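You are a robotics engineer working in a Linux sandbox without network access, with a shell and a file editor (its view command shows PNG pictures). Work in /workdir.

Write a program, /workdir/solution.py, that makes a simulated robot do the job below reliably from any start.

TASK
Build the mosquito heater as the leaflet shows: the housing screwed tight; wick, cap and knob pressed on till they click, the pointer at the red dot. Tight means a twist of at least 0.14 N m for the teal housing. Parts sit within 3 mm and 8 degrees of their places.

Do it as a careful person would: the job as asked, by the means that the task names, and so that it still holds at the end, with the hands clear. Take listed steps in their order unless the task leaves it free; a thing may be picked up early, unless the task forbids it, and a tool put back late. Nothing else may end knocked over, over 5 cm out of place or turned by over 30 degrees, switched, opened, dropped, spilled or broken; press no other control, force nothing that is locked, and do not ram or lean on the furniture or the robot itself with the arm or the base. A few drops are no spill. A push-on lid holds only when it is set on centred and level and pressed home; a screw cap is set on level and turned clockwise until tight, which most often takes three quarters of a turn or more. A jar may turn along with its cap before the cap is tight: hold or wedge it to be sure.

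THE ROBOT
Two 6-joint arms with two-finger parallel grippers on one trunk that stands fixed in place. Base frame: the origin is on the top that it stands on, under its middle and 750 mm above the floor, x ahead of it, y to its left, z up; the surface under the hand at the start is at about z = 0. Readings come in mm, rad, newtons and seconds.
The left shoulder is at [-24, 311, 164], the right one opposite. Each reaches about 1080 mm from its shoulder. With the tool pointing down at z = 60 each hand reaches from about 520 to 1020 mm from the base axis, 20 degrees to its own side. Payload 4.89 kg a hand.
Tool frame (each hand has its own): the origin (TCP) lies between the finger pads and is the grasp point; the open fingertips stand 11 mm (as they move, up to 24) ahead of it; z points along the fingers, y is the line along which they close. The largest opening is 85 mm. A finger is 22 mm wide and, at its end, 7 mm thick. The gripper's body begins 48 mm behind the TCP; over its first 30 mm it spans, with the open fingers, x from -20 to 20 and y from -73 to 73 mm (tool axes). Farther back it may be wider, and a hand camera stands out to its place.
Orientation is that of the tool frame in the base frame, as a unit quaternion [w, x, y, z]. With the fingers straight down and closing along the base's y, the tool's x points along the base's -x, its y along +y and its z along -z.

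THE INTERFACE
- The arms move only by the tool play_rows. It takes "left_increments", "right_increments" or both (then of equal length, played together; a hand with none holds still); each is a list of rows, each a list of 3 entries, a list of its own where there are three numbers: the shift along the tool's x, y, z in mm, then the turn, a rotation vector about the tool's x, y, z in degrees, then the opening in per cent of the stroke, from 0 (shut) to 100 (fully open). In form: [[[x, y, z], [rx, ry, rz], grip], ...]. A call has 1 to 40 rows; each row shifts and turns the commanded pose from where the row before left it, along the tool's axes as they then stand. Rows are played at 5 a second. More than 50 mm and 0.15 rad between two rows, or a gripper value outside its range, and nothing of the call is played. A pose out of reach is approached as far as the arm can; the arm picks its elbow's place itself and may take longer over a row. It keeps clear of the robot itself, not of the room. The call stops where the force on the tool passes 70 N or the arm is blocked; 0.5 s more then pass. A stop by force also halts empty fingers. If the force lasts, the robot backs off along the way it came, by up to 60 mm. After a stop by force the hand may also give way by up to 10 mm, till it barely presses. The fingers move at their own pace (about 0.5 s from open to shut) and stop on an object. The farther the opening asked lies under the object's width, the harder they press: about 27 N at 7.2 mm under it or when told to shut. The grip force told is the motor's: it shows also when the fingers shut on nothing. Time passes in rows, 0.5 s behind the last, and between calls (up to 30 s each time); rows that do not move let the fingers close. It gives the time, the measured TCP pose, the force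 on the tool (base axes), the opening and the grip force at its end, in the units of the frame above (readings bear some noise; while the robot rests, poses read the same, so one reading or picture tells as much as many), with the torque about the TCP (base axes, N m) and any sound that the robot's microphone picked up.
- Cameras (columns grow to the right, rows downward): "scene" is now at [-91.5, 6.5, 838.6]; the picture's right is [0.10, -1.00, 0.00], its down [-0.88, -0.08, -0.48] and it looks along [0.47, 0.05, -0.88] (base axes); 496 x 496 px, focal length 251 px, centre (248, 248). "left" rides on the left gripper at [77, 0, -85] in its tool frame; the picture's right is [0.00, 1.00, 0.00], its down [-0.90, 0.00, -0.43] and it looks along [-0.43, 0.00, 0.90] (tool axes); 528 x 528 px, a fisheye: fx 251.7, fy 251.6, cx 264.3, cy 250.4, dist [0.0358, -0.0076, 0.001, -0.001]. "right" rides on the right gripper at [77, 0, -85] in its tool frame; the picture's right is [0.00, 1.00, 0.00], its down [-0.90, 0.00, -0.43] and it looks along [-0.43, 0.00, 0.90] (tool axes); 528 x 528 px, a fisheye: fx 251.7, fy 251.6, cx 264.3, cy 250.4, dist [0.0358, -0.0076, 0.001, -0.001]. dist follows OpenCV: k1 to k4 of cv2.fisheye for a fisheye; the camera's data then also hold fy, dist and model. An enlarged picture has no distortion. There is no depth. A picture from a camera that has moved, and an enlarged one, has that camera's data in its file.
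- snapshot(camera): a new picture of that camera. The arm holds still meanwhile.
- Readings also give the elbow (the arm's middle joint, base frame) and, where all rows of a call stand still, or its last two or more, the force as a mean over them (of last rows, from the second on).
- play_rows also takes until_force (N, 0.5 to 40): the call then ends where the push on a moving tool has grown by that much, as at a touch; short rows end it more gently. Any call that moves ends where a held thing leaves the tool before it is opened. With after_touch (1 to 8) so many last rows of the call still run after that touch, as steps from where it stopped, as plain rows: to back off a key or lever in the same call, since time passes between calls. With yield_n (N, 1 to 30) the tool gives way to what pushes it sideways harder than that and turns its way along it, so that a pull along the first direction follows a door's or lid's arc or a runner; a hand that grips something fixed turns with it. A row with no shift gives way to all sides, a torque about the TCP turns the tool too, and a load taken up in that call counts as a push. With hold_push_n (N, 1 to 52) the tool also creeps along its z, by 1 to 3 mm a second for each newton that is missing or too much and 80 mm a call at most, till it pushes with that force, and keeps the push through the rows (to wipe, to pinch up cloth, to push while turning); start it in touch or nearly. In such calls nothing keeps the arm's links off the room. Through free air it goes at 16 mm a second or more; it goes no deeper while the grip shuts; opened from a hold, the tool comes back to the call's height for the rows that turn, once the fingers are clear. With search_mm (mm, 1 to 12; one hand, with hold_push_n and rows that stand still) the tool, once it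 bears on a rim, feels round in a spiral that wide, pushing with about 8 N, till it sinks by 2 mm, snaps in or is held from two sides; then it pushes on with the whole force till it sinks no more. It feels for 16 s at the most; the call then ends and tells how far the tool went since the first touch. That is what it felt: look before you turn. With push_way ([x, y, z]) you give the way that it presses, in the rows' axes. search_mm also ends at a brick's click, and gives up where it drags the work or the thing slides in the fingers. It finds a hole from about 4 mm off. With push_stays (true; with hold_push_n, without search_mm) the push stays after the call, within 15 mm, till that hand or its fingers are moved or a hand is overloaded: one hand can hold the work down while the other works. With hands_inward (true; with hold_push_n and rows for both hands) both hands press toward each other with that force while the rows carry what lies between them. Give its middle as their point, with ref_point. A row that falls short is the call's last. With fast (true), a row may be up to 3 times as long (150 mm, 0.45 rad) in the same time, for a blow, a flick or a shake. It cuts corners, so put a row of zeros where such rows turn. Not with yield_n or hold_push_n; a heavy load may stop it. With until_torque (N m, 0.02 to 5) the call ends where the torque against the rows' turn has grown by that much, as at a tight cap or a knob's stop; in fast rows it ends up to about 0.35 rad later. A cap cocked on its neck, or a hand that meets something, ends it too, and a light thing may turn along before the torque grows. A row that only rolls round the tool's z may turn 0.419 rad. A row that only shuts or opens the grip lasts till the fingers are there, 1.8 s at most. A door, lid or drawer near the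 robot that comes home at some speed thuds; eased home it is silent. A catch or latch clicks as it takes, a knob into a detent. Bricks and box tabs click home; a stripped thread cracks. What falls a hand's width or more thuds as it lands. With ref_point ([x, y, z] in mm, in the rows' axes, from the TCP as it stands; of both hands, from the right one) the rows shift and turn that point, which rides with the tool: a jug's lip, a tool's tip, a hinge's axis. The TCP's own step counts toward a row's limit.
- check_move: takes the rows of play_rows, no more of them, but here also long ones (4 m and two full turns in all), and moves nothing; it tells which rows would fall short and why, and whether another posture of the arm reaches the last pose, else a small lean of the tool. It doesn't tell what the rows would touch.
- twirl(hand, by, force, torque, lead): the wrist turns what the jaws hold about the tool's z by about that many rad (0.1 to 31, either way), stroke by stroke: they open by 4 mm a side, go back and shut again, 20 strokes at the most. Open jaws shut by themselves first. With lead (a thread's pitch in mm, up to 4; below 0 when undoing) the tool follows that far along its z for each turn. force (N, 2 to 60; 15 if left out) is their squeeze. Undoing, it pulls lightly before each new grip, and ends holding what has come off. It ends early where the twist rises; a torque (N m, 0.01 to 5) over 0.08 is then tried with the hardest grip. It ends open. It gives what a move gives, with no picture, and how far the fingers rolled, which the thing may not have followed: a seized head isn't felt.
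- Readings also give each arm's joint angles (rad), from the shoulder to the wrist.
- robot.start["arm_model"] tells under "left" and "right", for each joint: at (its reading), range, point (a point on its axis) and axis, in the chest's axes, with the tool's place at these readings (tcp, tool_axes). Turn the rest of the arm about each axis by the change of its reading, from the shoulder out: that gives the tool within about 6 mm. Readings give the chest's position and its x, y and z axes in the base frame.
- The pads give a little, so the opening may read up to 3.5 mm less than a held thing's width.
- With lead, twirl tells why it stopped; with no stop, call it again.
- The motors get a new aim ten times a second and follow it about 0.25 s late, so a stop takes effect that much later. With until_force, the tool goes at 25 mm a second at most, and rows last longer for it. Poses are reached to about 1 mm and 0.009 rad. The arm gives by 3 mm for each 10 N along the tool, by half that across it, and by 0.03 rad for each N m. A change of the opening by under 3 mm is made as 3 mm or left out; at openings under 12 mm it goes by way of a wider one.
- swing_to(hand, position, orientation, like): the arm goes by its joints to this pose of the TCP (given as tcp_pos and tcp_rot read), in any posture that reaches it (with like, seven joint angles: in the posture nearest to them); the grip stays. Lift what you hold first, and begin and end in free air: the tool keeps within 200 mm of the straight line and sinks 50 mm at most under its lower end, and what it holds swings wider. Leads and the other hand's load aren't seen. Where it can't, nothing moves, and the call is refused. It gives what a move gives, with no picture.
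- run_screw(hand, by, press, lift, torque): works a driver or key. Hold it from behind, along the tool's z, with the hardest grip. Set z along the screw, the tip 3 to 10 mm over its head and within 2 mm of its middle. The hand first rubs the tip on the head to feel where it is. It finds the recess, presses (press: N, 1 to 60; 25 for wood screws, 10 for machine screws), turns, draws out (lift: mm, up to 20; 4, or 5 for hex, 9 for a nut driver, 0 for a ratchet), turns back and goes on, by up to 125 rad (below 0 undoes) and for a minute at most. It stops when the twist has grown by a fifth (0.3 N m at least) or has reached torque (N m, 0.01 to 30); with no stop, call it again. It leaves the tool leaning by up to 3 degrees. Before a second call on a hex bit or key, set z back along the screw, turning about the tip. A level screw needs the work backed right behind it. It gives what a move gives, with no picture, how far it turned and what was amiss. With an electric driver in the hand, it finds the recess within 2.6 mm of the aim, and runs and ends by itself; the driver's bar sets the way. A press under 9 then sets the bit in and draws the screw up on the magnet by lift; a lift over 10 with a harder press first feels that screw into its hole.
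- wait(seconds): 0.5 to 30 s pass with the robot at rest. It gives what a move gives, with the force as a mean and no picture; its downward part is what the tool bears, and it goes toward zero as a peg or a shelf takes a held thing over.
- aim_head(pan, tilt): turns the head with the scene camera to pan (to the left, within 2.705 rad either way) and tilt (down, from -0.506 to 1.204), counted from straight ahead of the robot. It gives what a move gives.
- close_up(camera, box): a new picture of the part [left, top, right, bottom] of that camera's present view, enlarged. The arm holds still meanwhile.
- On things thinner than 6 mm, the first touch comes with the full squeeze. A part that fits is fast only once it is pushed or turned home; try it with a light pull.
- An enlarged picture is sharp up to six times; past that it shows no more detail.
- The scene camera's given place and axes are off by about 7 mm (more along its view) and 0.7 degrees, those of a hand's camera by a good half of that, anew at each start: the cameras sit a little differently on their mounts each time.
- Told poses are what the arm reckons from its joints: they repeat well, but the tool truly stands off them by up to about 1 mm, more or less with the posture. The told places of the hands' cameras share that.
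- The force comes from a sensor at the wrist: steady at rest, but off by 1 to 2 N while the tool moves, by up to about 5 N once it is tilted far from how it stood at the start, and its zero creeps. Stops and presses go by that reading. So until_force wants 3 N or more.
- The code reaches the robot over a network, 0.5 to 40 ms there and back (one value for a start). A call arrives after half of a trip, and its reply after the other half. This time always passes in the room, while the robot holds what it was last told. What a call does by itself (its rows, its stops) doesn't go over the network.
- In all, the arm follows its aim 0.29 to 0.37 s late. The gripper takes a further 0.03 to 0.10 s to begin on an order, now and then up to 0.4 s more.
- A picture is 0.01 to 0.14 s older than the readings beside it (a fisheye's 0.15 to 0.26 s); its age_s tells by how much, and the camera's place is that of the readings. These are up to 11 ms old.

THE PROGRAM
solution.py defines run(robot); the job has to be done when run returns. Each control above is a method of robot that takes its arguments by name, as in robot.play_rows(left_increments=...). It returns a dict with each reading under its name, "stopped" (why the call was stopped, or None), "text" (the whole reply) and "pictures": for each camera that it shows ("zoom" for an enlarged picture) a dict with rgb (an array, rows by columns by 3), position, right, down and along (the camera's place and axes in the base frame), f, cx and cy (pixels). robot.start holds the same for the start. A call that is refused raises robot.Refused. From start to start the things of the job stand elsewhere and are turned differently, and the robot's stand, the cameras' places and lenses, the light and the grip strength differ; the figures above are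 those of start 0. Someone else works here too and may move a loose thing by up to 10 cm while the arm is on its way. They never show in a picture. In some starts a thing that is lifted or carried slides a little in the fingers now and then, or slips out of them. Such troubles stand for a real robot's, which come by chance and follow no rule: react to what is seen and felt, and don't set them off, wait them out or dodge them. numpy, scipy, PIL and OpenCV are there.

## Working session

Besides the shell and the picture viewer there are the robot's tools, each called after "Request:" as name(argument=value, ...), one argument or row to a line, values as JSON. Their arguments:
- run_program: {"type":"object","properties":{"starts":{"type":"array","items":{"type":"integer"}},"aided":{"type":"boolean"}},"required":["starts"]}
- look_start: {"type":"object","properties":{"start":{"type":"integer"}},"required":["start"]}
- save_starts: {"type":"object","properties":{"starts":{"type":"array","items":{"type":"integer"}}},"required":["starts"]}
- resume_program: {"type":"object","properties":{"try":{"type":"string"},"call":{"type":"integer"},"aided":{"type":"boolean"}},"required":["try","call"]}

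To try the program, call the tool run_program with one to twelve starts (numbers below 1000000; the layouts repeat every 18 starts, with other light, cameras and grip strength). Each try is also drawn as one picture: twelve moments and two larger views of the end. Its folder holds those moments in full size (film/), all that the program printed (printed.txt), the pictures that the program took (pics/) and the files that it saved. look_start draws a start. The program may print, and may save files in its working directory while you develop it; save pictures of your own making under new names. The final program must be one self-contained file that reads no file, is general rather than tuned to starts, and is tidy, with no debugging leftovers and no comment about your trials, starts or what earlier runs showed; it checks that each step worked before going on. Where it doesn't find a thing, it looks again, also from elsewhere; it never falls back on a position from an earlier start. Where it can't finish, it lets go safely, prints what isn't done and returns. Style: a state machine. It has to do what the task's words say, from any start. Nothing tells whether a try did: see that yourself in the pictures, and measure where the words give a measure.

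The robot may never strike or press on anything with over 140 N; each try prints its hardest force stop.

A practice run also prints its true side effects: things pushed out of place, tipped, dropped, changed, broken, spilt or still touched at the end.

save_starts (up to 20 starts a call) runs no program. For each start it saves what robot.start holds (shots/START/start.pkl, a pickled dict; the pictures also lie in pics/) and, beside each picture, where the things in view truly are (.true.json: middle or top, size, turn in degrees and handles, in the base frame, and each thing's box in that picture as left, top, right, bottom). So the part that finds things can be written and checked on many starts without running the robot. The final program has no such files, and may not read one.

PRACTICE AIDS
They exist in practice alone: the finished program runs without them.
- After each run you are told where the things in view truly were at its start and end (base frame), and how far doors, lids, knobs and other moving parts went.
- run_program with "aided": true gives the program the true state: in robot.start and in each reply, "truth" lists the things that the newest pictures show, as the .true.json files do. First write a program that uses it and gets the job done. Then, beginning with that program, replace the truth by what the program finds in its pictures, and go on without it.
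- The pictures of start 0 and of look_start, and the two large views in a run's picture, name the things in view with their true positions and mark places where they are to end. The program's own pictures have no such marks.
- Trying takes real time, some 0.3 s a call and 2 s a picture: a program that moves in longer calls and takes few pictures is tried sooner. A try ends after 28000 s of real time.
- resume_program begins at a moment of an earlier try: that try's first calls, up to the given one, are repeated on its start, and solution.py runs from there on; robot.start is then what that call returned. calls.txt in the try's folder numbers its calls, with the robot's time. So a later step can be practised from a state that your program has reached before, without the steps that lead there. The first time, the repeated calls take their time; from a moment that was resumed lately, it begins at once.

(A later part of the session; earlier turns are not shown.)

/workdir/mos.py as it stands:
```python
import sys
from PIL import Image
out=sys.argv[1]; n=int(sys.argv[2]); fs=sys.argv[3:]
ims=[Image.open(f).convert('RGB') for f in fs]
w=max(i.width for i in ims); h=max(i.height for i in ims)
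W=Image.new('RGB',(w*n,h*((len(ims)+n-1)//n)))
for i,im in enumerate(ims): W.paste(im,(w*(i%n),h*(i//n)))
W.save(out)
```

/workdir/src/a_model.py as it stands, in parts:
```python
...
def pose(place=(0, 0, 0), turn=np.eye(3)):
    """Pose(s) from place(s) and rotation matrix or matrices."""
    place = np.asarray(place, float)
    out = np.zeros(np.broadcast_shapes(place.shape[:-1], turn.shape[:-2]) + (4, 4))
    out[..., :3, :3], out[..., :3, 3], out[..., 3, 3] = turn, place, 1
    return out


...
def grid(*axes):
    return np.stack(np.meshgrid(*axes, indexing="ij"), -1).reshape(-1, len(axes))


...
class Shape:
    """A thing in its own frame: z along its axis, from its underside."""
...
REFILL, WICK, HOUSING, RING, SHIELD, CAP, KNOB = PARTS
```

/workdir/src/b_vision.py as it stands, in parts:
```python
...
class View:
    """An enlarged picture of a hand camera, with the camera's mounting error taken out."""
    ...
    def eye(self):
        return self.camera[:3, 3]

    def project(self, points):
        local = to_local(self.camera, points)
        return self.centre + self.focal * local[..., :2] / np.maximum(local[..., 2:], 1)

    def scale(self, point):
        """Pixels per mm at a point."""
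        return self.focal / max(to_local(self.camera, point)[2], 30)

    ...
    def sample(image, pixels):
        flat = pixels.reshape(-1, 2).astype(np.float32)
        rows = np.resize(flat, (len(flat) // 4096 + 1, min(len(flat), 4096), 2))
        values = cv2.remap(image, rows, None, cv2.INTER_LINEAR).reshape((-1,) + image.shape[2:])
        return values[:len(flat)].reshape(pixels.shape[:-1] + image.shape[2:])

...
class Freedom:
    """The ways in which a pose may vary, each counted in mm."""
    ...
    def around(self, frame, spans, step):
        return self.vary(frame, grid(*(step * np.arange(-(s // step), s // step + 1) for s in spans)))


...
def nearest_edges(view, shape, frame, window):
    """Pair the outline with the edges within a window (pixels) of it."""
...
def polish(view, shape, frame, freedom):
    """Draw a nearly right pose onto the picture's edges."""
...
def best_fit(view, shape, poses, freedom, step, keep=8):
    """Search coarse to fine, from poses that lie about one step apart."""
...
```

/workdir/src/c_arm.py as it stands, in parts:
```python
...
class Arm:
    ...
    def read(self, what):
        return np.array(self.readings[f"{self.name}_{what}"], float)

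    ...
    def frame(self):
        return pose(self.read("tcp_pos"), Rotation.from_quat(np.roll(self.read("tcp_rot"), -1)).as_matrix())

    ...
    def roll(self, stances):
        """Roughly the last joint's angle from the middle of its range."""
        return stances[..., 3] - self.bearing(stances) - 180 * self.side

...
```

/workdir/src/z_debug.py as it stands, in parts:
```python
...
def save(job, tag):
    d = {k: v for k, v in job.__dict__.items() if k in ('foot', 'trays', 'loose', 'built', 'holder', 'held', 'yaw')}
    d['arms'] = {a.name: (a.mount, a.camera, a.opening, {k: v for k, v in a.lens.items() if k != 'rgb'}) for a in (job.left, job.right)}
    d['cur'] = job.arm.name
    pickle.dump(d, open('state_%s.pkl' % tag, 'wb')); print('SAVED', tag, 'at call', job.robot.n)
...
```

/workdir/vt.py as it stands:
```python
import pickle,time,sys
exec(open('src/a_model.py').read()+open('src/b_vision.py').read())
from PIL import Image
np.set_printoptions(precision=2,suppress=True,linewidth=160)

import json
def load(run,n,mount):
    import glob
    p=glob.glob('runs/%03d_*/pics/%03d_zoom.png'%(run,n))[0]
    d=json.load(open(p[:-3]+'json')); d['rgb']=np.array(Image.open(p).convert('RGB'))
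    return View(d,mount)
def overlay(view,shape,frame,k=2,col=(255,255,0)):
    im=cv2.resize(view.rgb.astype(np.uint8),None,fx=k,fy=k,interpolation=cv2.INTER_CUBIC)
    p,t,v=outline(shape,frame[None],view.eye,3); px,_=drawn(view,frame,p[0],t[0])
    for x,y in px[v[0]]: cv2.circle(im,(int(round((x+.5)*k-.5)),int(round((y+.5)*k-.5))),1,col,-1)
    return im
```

```bash
cd /workdir && cat > /tmp/t.py <<'EOF'
exec(open('vt.py').read())
import glob
for p in sorted(glob.glob('shots/*/start.pkl'),key=lambda p:int(p.split('/')[1])):
    s=pickle.load(open(p,'rb')); out=[]
    for h in('left','right'):
        T=pose(s[h+'_tcp_pos'],Rotation.from_quat(np.roll(s[h+'_tcp_rot'],-1)).as_matrix()); c=np.linalg.inv(T)@View(s['pictures'][h],pose()).told
        out+= [c[:3,3],round(c[0,2],3),np.round(T[:3,3])]
    print(p.split('/')[1],*out)
V=pickle.load(open('v15.pkl','rb'))
for h in('left','right'):
    A=[];b=[]
    for x in V:
        if x[0]==h: A.append(np.c_[x[3],np.eye(3)[:,:2]]);b.append(np.array(x[5]['position'])-x[2])
    A=np.vstack(A);b=np.concatenate(b);s=np.linalg.lstsq(A,b,rcond=None)[0];print(h,s,(A@s-b).reshape(-1,3).std(0))
EOF
python3 /tmp/t.py
```

```text
0 [ 77.3   0.8 -84.4] -0.43 [470. -64. 259.] [ 75.9    1.02 -84.9 ] -0.43 [ 261. -652.  264.]
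1 [ 77.8   -0.54 -84.5 ] -0.429 [560.  25. 252.] [ 77.2    1.21 -84.7 ] -0.429 [ 373. -292.  277.]
2 [ 75.9   1.  -84.3] -0.429 [560.  29. 339.] [ 75.8   -1.17 -84.6 ] -0.429 [ 631. -453.  280.]
3 [ 77.03   1.33 -84.56] -0.431 [474. -19. 294.] [ 75.2  -0.1 -84.5] -0.431 [ 529. -573.  288.]
4 [ 77.8   0.5 -84.3] -0.431 [471. -62. 256.] [ 75.97   1.1  -84.85] -0.431 [ 653. -282.  271.]
5 [ 77.87  -0.06 -84.34] -0.431 [386. -30. 328.] [ 76.5   1.6 -84.8] -0.43 [ 364. -427.  354.]
6 [ 76.2   0.8 -84.5] -0.432 [474. -22. 245.] [ 75.97  -1.   -84.75] -0.432 [ 653. -281.  272.]
7 [ 76.    -1.05 -84.4 ] -0.431 [387. -31. 345.] [ 78.3  -1.2 -84.7] -0.431 [ 440. -654.  263.]
8 [ 78.23   0.8  -84.16] -0.431 [472. -54. 292.] [ 76.    1.5 -84.5] -0.431 [ 400. -509.  322.]
9 [ 77.4  -1.1 -84.5] -0.43 [559. -39. 311.] [ 78.    0.4 -84.8] -0.431 [ 354. -316.  298.]
10 [ 76.3   -0.65 -84.7 ] -0.43 [558.  55. 348.] [ 77.8  -0.4 -84.6] -0.43 [ 473. -302.  311.]
11 [ 77.5    0.34 -84.6 ] -0.43 [561.  31. 317.] [ 76.6   1.1 -85. ] -0.43 [ 342. -445.  290.]
12 [ 75.93  -0.07 -84.35] -0.43 [561.  15. 250.] [ 76.8  -1.3 -84.7] -0.43 [ 522. -427.  354.]
13 [ 77.3    0.75 -84.6 ] -0.43 [466. -90. 324.] [ 75.9   0.3 -84.7] -0.43 [ 469. -494.  310.]
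14 [ 75.6    0.05 -84.6 ] -0.431 [559.  49. 287.] [ 76.73  -1.08 -84.96] -0.431 [ 383. -281.  317.]
15 [ 76.4   -1.05 -84.4 ] -0.43 [473. -47. 274.] [ 76.    -0.25 -79.1 ] -0.43 [ 253. -646.  323.]
16 [ 76.4  -1.3 -84.6] -0.43 [561. -18. 327.] [ 78.27  -0.07 -84.94] -0.43 [ 484. -608.  354.]
17 [ 78.    0.2 -84.2] -0.431 [474. -37. 301.] [ 75.9    1.37 -84.8 ] -0.43 [ 382. -486.  255.]
18 [ 76.6   -0.15 -84.2 ] -0.432 [475. -11. 289.] [ 77.46  -1.16 -84.81] -0.429 [ 331. -340.  349.]
19 [ 77.2  -1.  -84.6] -0.431 [559.  47. 265.] [ 78.03   0.5  -84.76] -0.43 [ 560. -525.  224.]
21 [ 76.27   0.27 -84.35] -0.431 [467. -88. 256.] [ 76.9  -1.2 -84.6] -0.43 [ 250. -644.  285.]
25 [ 75.7    0.75 -84.4 ] -0.43 [561.  -7. 339.] [ 75.73  -1.05 -84.85] -0.429 [ 253. -295.  350.]
27 [ 78.   -0.1 -84.5] -0.431 [561. -23. 323.] [ 76.2   1.4 -84.7] -0.431 [ 411. -500.  310.]
28 [ 77.4  -0.4 -84.4] -0.432 [554.  90. 343.] [ 77.16   0.95 -84.71] -0.43 [ 296. -252.  225.]
36 [ 77.3   -1.05 -84.6 ] -0.431 [473. -38. 283.] [ 77.4    0.85 -83.2 ] -0.431 [ 365. -534.  355.]
38 [ 77.6  -0.1 -84.5] -0.43 [556.  76. 316.] [ 76.6    1.67 -84.8 ] -0.43 [ 399. -257.  301.]
45 [ 76.9  -1.1 -82.8] -0.43 [621.  34. 271.] [ 78.2   0.8 -84.8] -0.429 [ 437. -484.  355.]
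46 [ 78.1   -0.64 -84.1 ] -0.432 [467.  87. 347.] [ 77.3    1.37 -85.  ] -0.431 [ 329. -207.  281.]
54 [ 76.5   -0.25 -84.5 ] -0.432 [388. -16. 346.] [ 77.4   -0.75 -84.7 ] -0.431 [ 248. -642.  336.]
56 [ 77.6   1.  -84.5] -0.432 [594.  58. 285.] [ 75.4    0.55 -84.8 ] -0.43 [ 447. -338.  319.]
63 [ 76.    0.6 -84.4] -0.43 [474. -33. 256.] [ 76.7   -1.05 -84.6 ] -0.43 [ 342. -445.  268.]
1002 [ 75.9   -1.15 -84.2 ] -0.43 [558.  62. 348.] [ 78.5   -0.59 -84.4 ] -0.431 [ 470. -445.  225.]
left [ 76.89  -0.05 -84.4    0.45  -1.28] [0.14 0.13 0.17]
right [ 74.21  -0.02 -79.19  -1.65  -0.42] [0.12 0.19 0.13]
```

```bash
cd /workdir && cat > refine.py <<'EOF'
exec(open('vt.py').read())
V=pickle.load(open('v15.pkl','rb')); C=pickle.load(open('cal15.pkl','rb'))
M={h:pose(C[h][0][:3],Rotation.from_rotvec(C[h][0][3:],degrees=True).as_matrix()) for h in C}
def refine(make,p0,views,places,z,show=None,windows=(.5,.35,.25,.2,.2,.2)):
    p=np.array(p0,float); xy=np.array([best_fit(v,make(p),Freedom((X,Y)).around(pose((*q,zz)),(3,3),1.),Freedom((X,Y)),1.).frame[:2,3] for v,q,zz in zip(views,places,z)])
    for w in windows:
        sh=make(p); data=[]
        for v,q,zz in zip(views,xy,z):
            fr=pose((*q,zz)); f=nearest_edges(v,sh,fr,max(w*v.scale(fr[:3,3]),1.2))
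            r=np.hypot(f.points[:,0],f.points[:,1]); R=np.array(sh.rims)
            d=np.abs(r[:,None]-R[:,0])+np.abs(f.points[:,2:]-R[:,1]); k=d.argmin(1); isrim=d.min(1)<1e-3
            kt=np.abs(r[:,None]-np.array(sh.tubes)[:,1]).argmin(1)
            data.append((f,k,isrim,kt,f.points[:,:2]/r[:,None]))
        def res(x,split=False):
            s=make(x[:len(p)]); R=np.array(s.rims);T=np.array(s.tubes); out=[]
            for i,(v,(f,k,isrim,kt,u)) in enumerate(zip(views,data)):
                r=np.where(isrim,R[k,0],T[kt,1]); zz=np.where(isrim,R[k,1],f.points[:,2])
                P=np.c_[u*r[:,None],zz]+[*x[len(p)+2*i:][:2],z[i]]
                out.append(((v.project(P)-f.pixels)*f.normals).sum(1)/v.scale(P[0]))
            return out if split else np.concatenate(out+[(x[:len(p)]-p0)*.05])
        x=least_squares(res,np.r_[p,xy.ravel()],loss='soft_l1',f_scale=.04).x; p=x[:len(p)];xy=x[len(p):].reshape(-1,2)
    print('p',p,'res',[round(float(np.median(np.abs(o))),3) for o in res(x,True)],'sup',[round(float(d[0].support),2) for d in data]); print(xy.T)
    print('free z',np.array([polish(v,make(p),pose((*q,zz)),Freedom((X,Y,Z))).frame[2,3]-zz for v,q,zz in zip(views,xy,z)]))
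    if show: Image.fromarray(np.hstack([overlay(views[i],make(p),pose((*xy[i],z[i])),2)[100:950,150:900] for i in show])).save('/tmp/m.png')
def vs(name): return [View(x[5],M[x[0]]) for x in V if x[1]==name]
EOF
cat > /tmp/t.py <<'EOF'
exec(open('refine.py').read())
m=M['left']
refine(lambda p:Shape('clay',[(p[3],p[0],1,15)],[(p[0],p[4]),(p[0],p[5]),(p[1],p[6]),(p[2],p[6]),(p[3],p[7]),(p[3],p[8])]),[11,10,5.3,4.3,0.3,15,16,15,0.3],vs('ring')+[load(14,197,m),load(14,215,m)],[(14,-199)]*6+[(142,10)],[5]*6+[99])
refine(lambda p:Shape('dark',[(0,p[0],0,14.5)],[(p[0],p[2]),(p[0],p[3]),(p[1],p[4])]),[14,13,0,15,16],vs('knob'),[(94,-280)]*5,[5]*5,show=[0,1,3]);import os;os.rename('/tmp/m.png','/tmp/m1.png')
refine(lambda p:Shape('clay',[(p[3],p[0],.5,17)],[(p[0],p[4]),(p[0],p[5]),(p[1],p[6]),(p[2],p[6]),(p[3],p[7]),(p[3],p[8])]),[15,14.6,12.7,11.9,0.,17.6,18,17.2,0.],vs('shield')+[load(14,221,m),load(14,239,m)],[(18.5,-273.5)]*6+[(142.5,10.7)],[5]*6+[99],show=[0,3,5])
EOF
python3 /tmp/t.py; python3 mos.py /tmp/m2.png 1 /tmp/m1.png /tmp/m.png
```

```text
p [10.98  9.98  5.36  4.33  1.68 16.61 17.65 16.63  1.93] res [0.013, 0.022, 0.026, 0.019, 0.021, 0.013, 0.009] sup [0.95, 0.93, 0.93, 0.92, 0.97, 0.94, 0.96]
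[[  14.52   15.07   14.56   13.8    13.53   14.6   142.2 ]
 [-198.81 -199.15 -198.57 -198.86 -198.83 -198.73    9.79]]
free z [ 0.31 -0.07  0.39 -0.32 -0.32  0.1   0.09]
p [13.47 12.64  3.67 18.44 19.33] res [0.108, 0.073, 0.091, 0.08, 0.108] sup [0.85, 0.67, 0.84, 0.65, 0.93]
[[  94.68   96.62   93.88   92.08   91.14]
 [-278.48 -278.68 -276.63 -278.54 -278.26]]
free z [-0.59 -0.31  0.18  0.05  0.14]
p [14.93 14.52 12.67 11.85  0.2  17.9  18.34 17.5   0.98] res [0.017, 0.034, 0.034, 0.019, 0.019, 0.023, 0.02] sup [0.96, 0.96, 0.97, 0.97, 0.82, 0.99, 0.94]
[[  18.     17.76   18.59   18.65   19.08   18.79  142.13]
 [-274.07 -274.31 -275.05 -274.13 -274.08 -273.25   10.49]]
free z [-0.   -0.14  0.29 -0.12  0.03 -0.15  0.02]
```

View /tmp/m2.png

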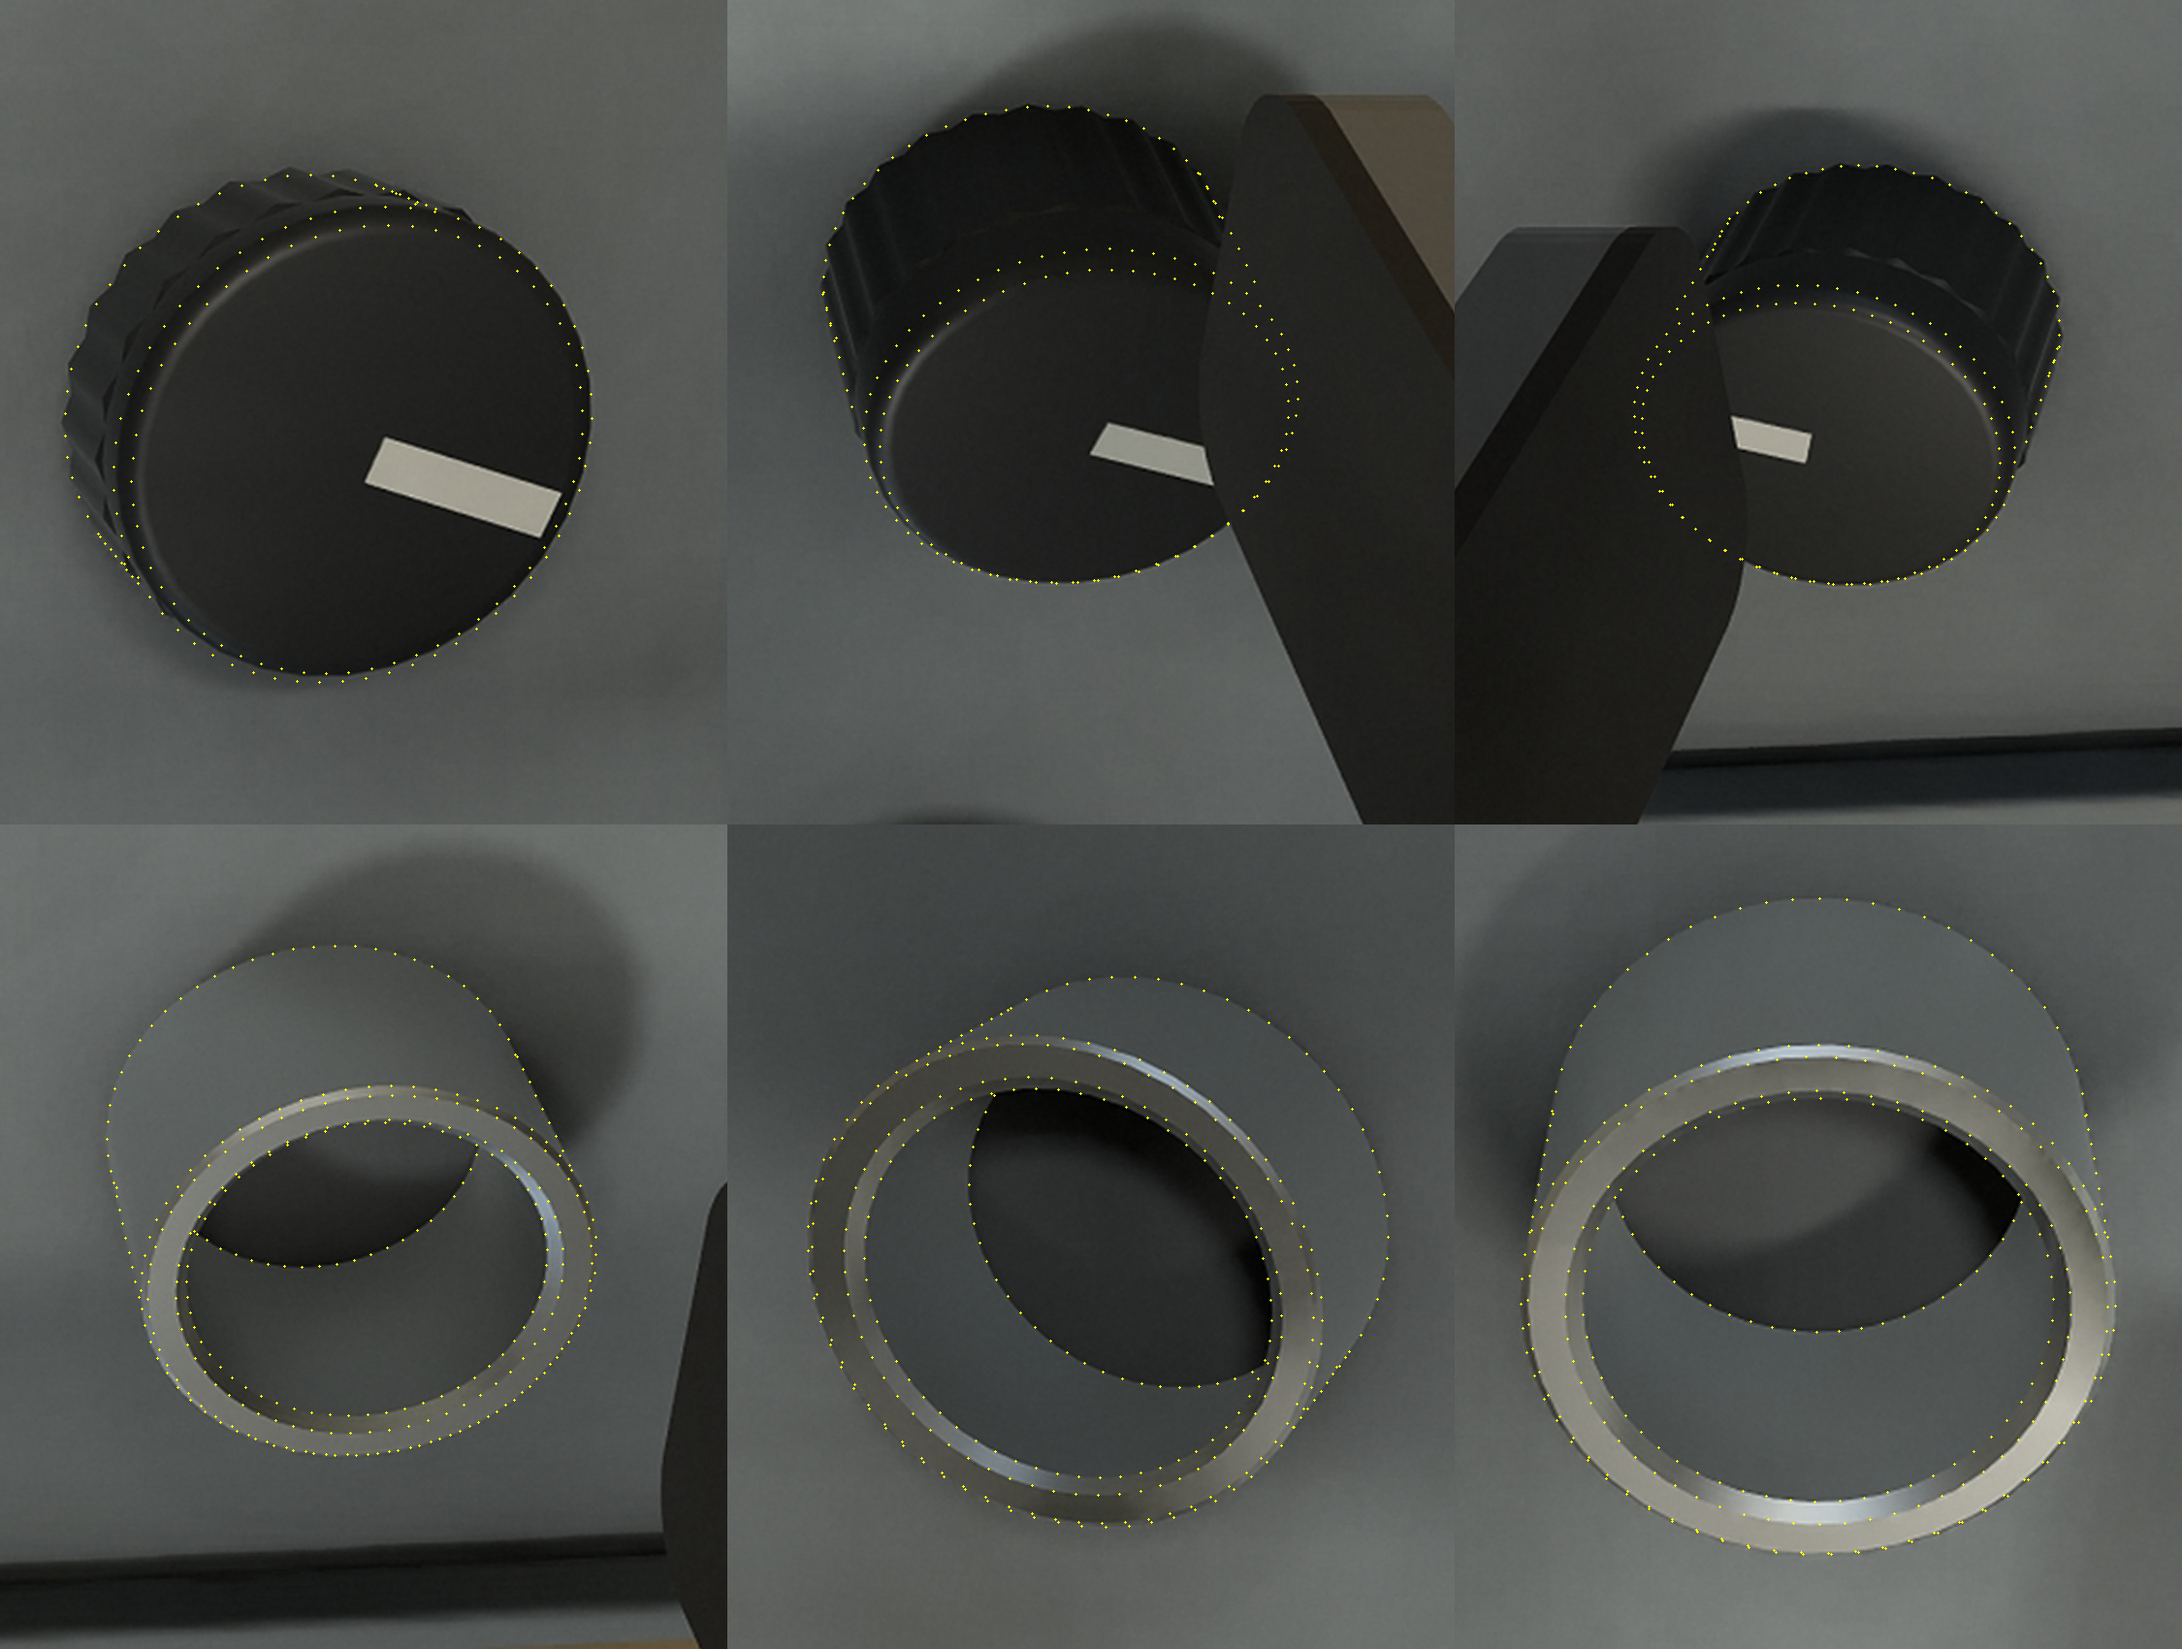

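```bash
cd /workdir && cat > /tmp/t.py <<'EOF'
exec(open('refine.py').read())
st=pickle.load(open('runs/014_start15/state_left.pkl','rb'))
for h in M: M[h]=st['arms'][h][0]
m=M['left']
print('ring');refine(lambda p:Shape('clay',[(p[3],p[0],1,15)],[(p[0],p[4]),(p[0],p[5]),(p[1],16),(p[2],16),(p[3],p[6]),(p[3],p[7])]),[11,10,5.3,4.3,0.,15,15,0.3],vs('ring')+[load(14,197,m),load(14,215,m)],[(14,-199)]*6+[(142,10)],[5]*6+[99])
print('shield');refine(lambda p:Shape('clay',[(p[3],p[0],.5,17)],[(p[0],p[4]),(p[0],p[5]),(p[1],18),(p[2],18),(p[3],p[6]),(p[3],p[7])]),[14.85,14.45,12.6,11.8,0.,17.6,17.2,0.7],vs('shield')+[load(14,221,m),load(14,239,m)],[(18.5,-273.5)]*6+[(142.5,10.7)],[5]*6+[99])
print('cap');refine(lambda p:Shape('white',[(25.5,p[0],0,24),(8,27.5,24,27.4)],[(p[0],0),(p[1],p[2]),(p[3],p[4])]),[29,27.5,27.4,8,30],vs('cap')+[load(14,244,m),load(14,265,m)],[(89.8,-204.7)]*6+[(142.9,10.9)],[5]*6+[95],show=[0,5,6])
for part,q,z in ((REFILL,(12,227),5),(WICK,(4,153),8),(HOUSING,(85,204),5)):
    F=Freedom((X,Y,Z))
    print(part.name,np.array([ (lambda f:[*f.frame[:3,3],f.score,f.support])(best_fit(v,part.shape,F.around(pose((*q,z)),(3,3,0),1),F,1)) for v in vs(part.name)]))
EOF
python3 /tmp/t.py
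```

```text
ring
p [11.02 10.01  5.37  4.35 -0.04 14.96 14.98  0.29] res [0.009, 0.026, 0.022, 0.014, 0.02, 0.014, 0.01] sup [0.96, 0.94, 0.93, 0.95, 0.98, 0.94, 0.96]
[[  14.16   14.48   14.32   14.13   14.06   14.21  141.74]
 [-198.51 -198.61 -198.86 -198.78 -198.9  -198.95    9.91]]
free z [ 0.18 -0.18  0.39 -0.26 -0.28  0.15  0.17]
shield
p [14.84 14.43 12.58 11.77 -0.03 17.57 17.17  0.73] res [0.017, 0.045, 0.025, 0.017, 0.016, 0.023, 0.019] sup [0.96, 0.96, 0.97, 0.97, 0.85, 0.99, 0.94]
[[  18.39   18.88   18.51   18.36   18.43   18.42  142.43]
 [-273.65 -273.57 -274.04 -273.83 -273.89 -273.17   10.58]]
free z [ 0.08 -0.27  0.17 -0.03 -0.   -0.17  0.08]
cap
p [29.08 27.55 27.46  7.95 29.98] res [0.019, 0.023, 0.021, 0.032, 0.051, 0.032, 0.053] sup [0.99, 0.99, 0.92, 0.99, 0.99, 0.99, 1.0]
[[  89.86   89.97   89.99   89.68   89.59   89.76  142.67]
 [-204.35 -204.47 -204.58 -204.54 -204.65 -204.63   10.93]]
free z [ 0.08 -0.1  -0.02 -0.18 -0.25  0.17  0.24]
refill [[ 11.88 227.4    4.92   0.44   0.74]
 [ 12.18 227.56   5.03   0.54   0.9 ]
 [ 12.16 227.4    5.7    0.59   0.96]
 [ 12.07 227.39   5.26   0.61   0.92]
 [ 12.08 227.2    5.41   0.61   0.94]]
wick [[  3.31 152.63   7.72   0.25   0.67]
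 [  3.92 152.84   8.18   0.39   0.74]
 [  3.93 152.87   8.91   0.39   0.76]
 [  3.74 152.84   8.39   0.47   0.78]
 [  3.89 152.72   8.33   0.39   0.75]]
housing [[ 84.86 204.17   5.05   0.57   0.96]
 [ 85.33 204.3    5.08   0.52   0.98]
 [ 85.37 204.18   5.15   0.6    0.92]
 [ 85.24 204.21   4.93   0.65   0.94]
 [ 85.2  203.78   5.14   0.53   0.91]]
```

View /tmp/m.png

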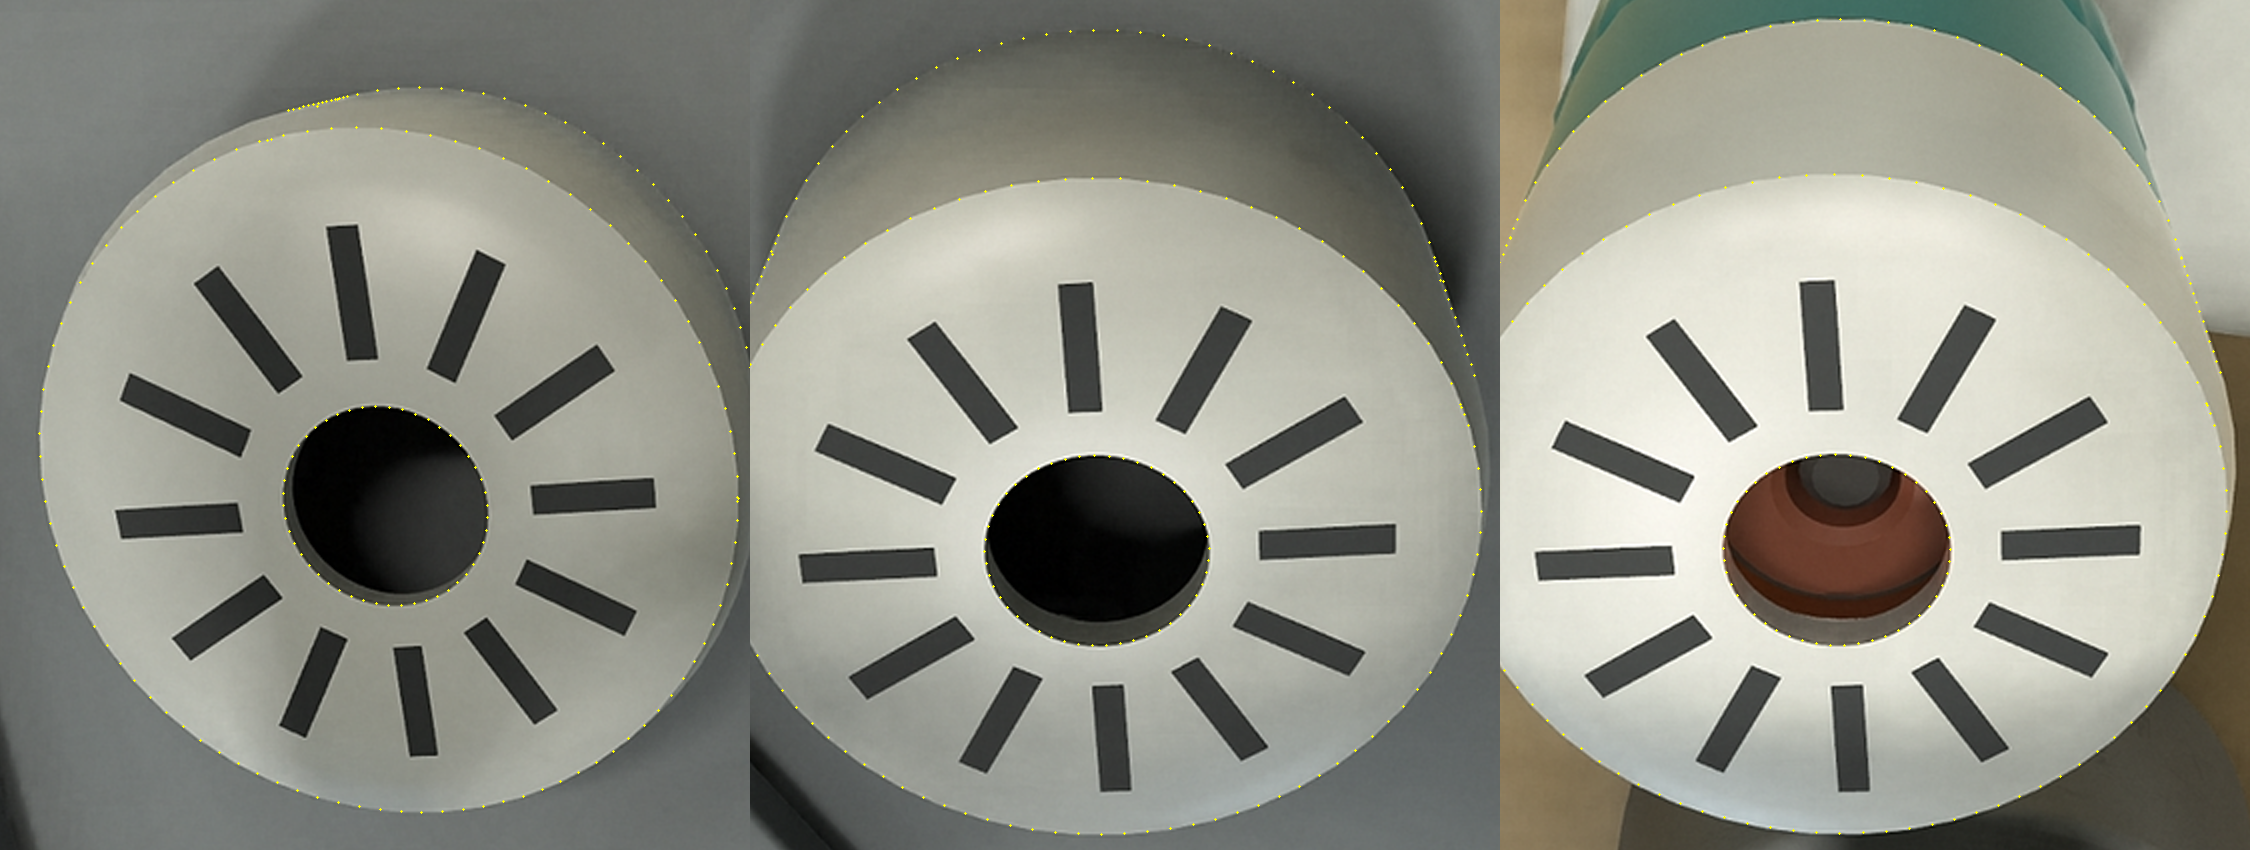

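```bash
cd /workdir && cat > /tmp/t.py <<'EOF'
exec(open('refine.py').read())
st=pickle.load(open('runs/014_start15/state_left.pkl','rb'))
for h in M: M[h]=st['arms'][h][0]
ims=[]
views=vs('knob')
for v in views:
    g=grid(np.arange(-16,16,.08),np.arange(-16,16,.08),[21.05])+(94,-279.7,0)
    im=v.sample(v.rgb,v.project(g)).reshape(400,400,3); im=(255*(im/255)**.5).astype(np.uint8); 
    mk=(im.mean(2)>0.5*(im[100:300,100:300].mean(2).max()+np.median(im[100:300,100:300]))).astype(np.uint8)
    n,l,s,c=cv2.connectedComponentsWithStats(mk)
    for i in range(1,n):
        if 500<s[i,4]<6000:
            r=cv2.minAreaRect(np.argwhere(l==i).astype(np.float32)); print(np.array(r[0])*.08-16,np.array(r[1])*.08,r[2])
    cv2.circle(im,(200,200),int(13/.08),(255,255,0));ims.append(im)
Image.fromarray(np.hstack(ims)).save('/tmp/m1.png')
refine(lambda p:Shape('dark',[(0,p[0],0,12),(0,p[1],12,15.5)],[(p[0],0),(p[1],15.5)]),[13.9,13.2],[views[0],views[2],views[4]],[(94,-279.7)]*3,[5]*3,show=[0,1,2],windows=(.7,.5,.5,.5))
EOF
python3 /tmp/t.py;python3 mos.py /tmp/m2.png 1 /tmp/m1.png /tmp/m.png
```

```text
[-1.8  -5.97] [11.21  2.76] 72.9794692993164
[-1.34 -4.75] [8.6  2.78] 72.89727020263672
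[-1.7  -6.26] [11.34  2.83] 73.0724868774414
[-1.01 -3.6 ] [5.72 2.8 ] 73.49564361572266
[-1.83 -6.23] [11.22  2.81] 73.3007583618164
[10.03 10.26] [8.88 6.2 ] 72.73419189453125
p [13.93 13.06] res [0.128, 0.06, 0.067] sup [1.0, 0.97, 0.96]
[[  93.95   94.16   94.01]
 [-279.67 -279.75 -279.76]]
free z [-0.15  0.12 -0.06]
```

View /tmp/m2.png

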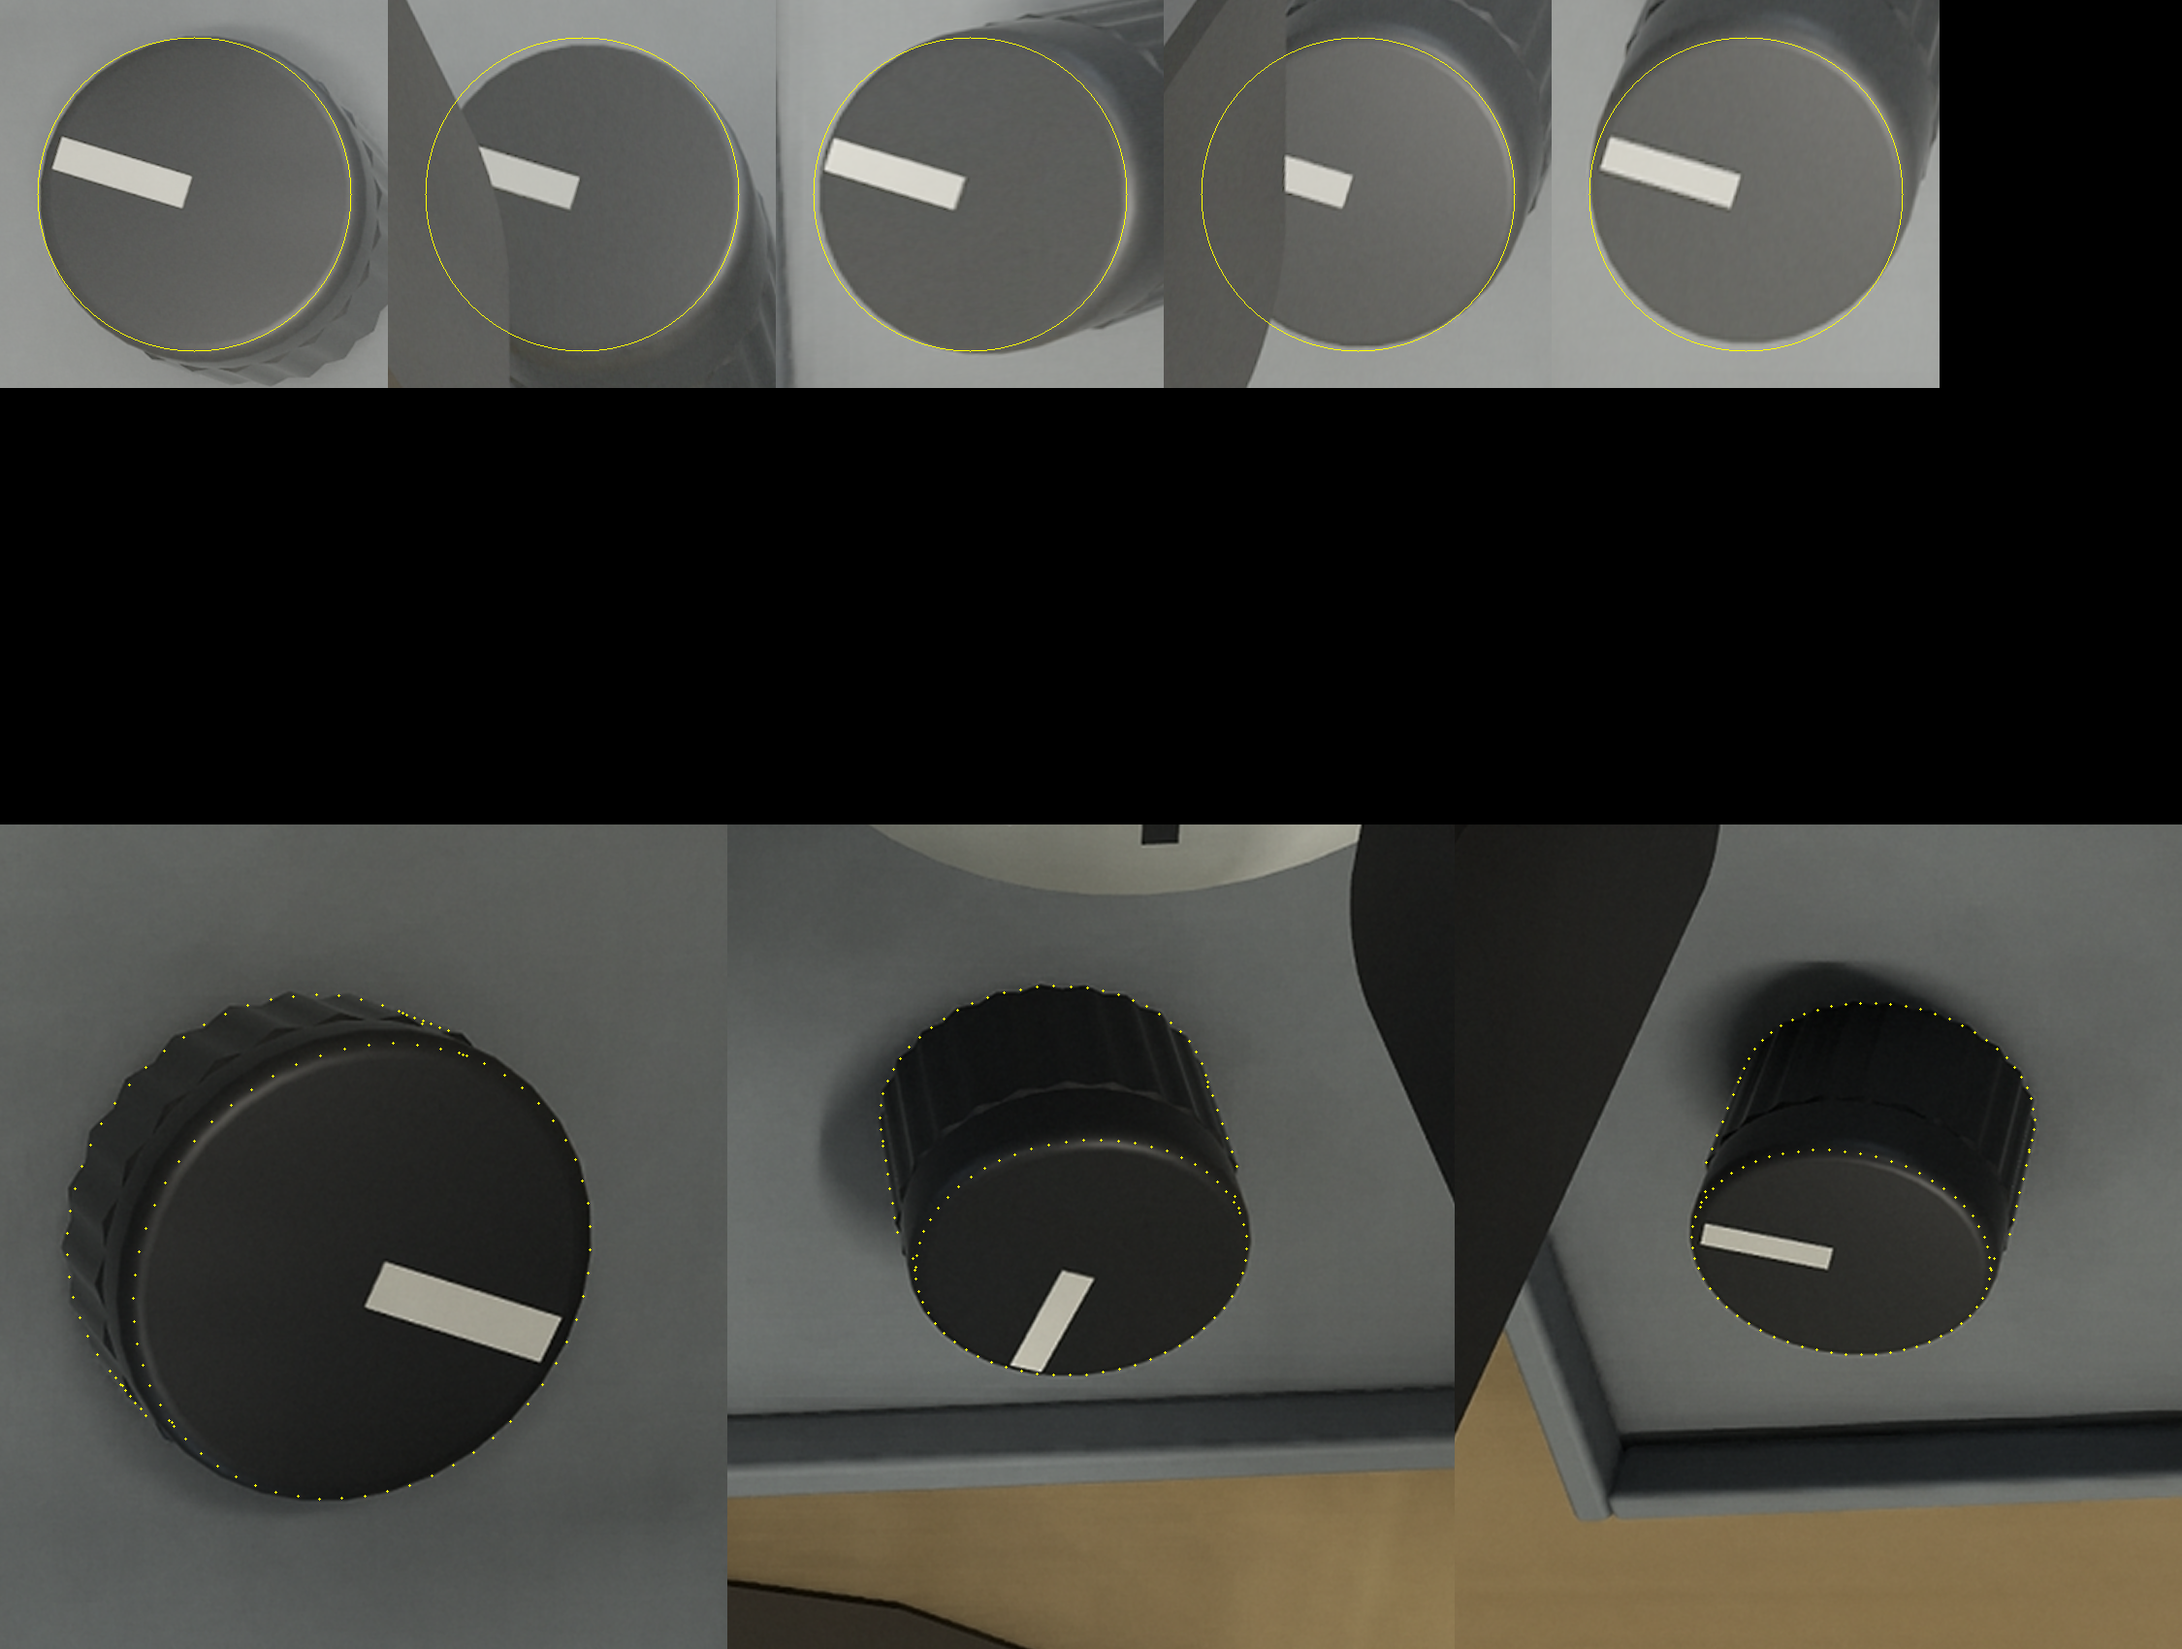

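```bash
cd /workdir && cat runs/014_start15/pics/265_zoom.json; echo; python3 - <<'EOF'
import json,glob
for p in sorted(glob.glob('shots/*/pics/*scene*.true.json'),key=lambda p:int(p.split('/')[1]))[:18]:
    t=json.load(open(p)); t=t if isinstance(t,list) else t['things']
    print(p.split('/')[1],[(x.get('centre'),x.get('size'),x.get('yaw'),x.get('tilt')) for x in t if 'leaflet' in x['name']])
EOF
ls runs; nproc
```

```text
{"position": [220.7, 9.7, 239.0], "right": [-0.0021, -0.9999, -0.0113], "down": [-0.9029, -0.0029, 0.4298], "along": [-0.4298, 0.011, -0.9028], "f": 966.7, "cx": 248.3, "cy": 181.7, "age_s": 0.232}
0 [([310.0, -10.0, 133.0], [420.0, 193.0, 265.0], -90.0, 0)]
1 [([310.0, -10.0, 133.0], [420.0, 193.0, 265.0], -90.0, 0)]
2 [([310.0, -10.0, 133.0], [420.0, 193.0, 265.0], -90.0, 0)]
3 [([310.0, -10.0, 133.0], [420.0, 193.0, 265.0], -90.0, 0)]
4 [([309.0, -1.0, 133.0], [420.0, 193.0, 265.0], -90.0, 0)]
5 [([310.0, -10.0, 133.0], [420.0, 193.0, 265.0], -90.0, 0)]
6 [([309.0, -1.0, 133.0], [420.0, 193.0, 265.0], -90.0, 0)]
7 [([310.0, -10.0, 133.0], [420.0, 193.0, 265.0], -90.0, 0)]
8 [([310.0, -10.0, 133.0], [420.0, 193.0, 265.0], -90.0, 0)]
9 [([310.0, -10.0, 133.0], [420.0, 193.0, 265.0], -90.0, 0)]
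10 [([311.0, -8.0, 133.0], [420.0, 193.0, 265.0], -90.0, 0)]
11 [([310.0, -10.0, 133.0], [420.0, 193.0, 265.0], -90.0, 0)]
12 [([310.0, -10.0, 133.0], [420.0, 193.0, 265.0], -90.0, 0)]
13 [([310.0, -10.0, 133.0], [420.0, 193.0, 265.0], -90.0, 0)]
14 [([309.0, -10.0, 133.0], [420.0, 193.0, 265.0], -90.0, 0)]
15 [([310.0, -10.0, 133.0], [420.0, 193.0, 265.0], -90.0, 0)]
16 [([310.0, -10.0, 133.0], [420.0, 193.0, 265.0], -90.0, 0)]
17 [([310.0, -10.0, 133.0], [420.0, 193.0, 265.0], -90.0, 0)]
002_start0
003_start15
003_start7
004_start0
005_start0
007_start7
008_start15
009_start15
010_start15
011_start15
012_start15
013_start15
014_start15
2
```

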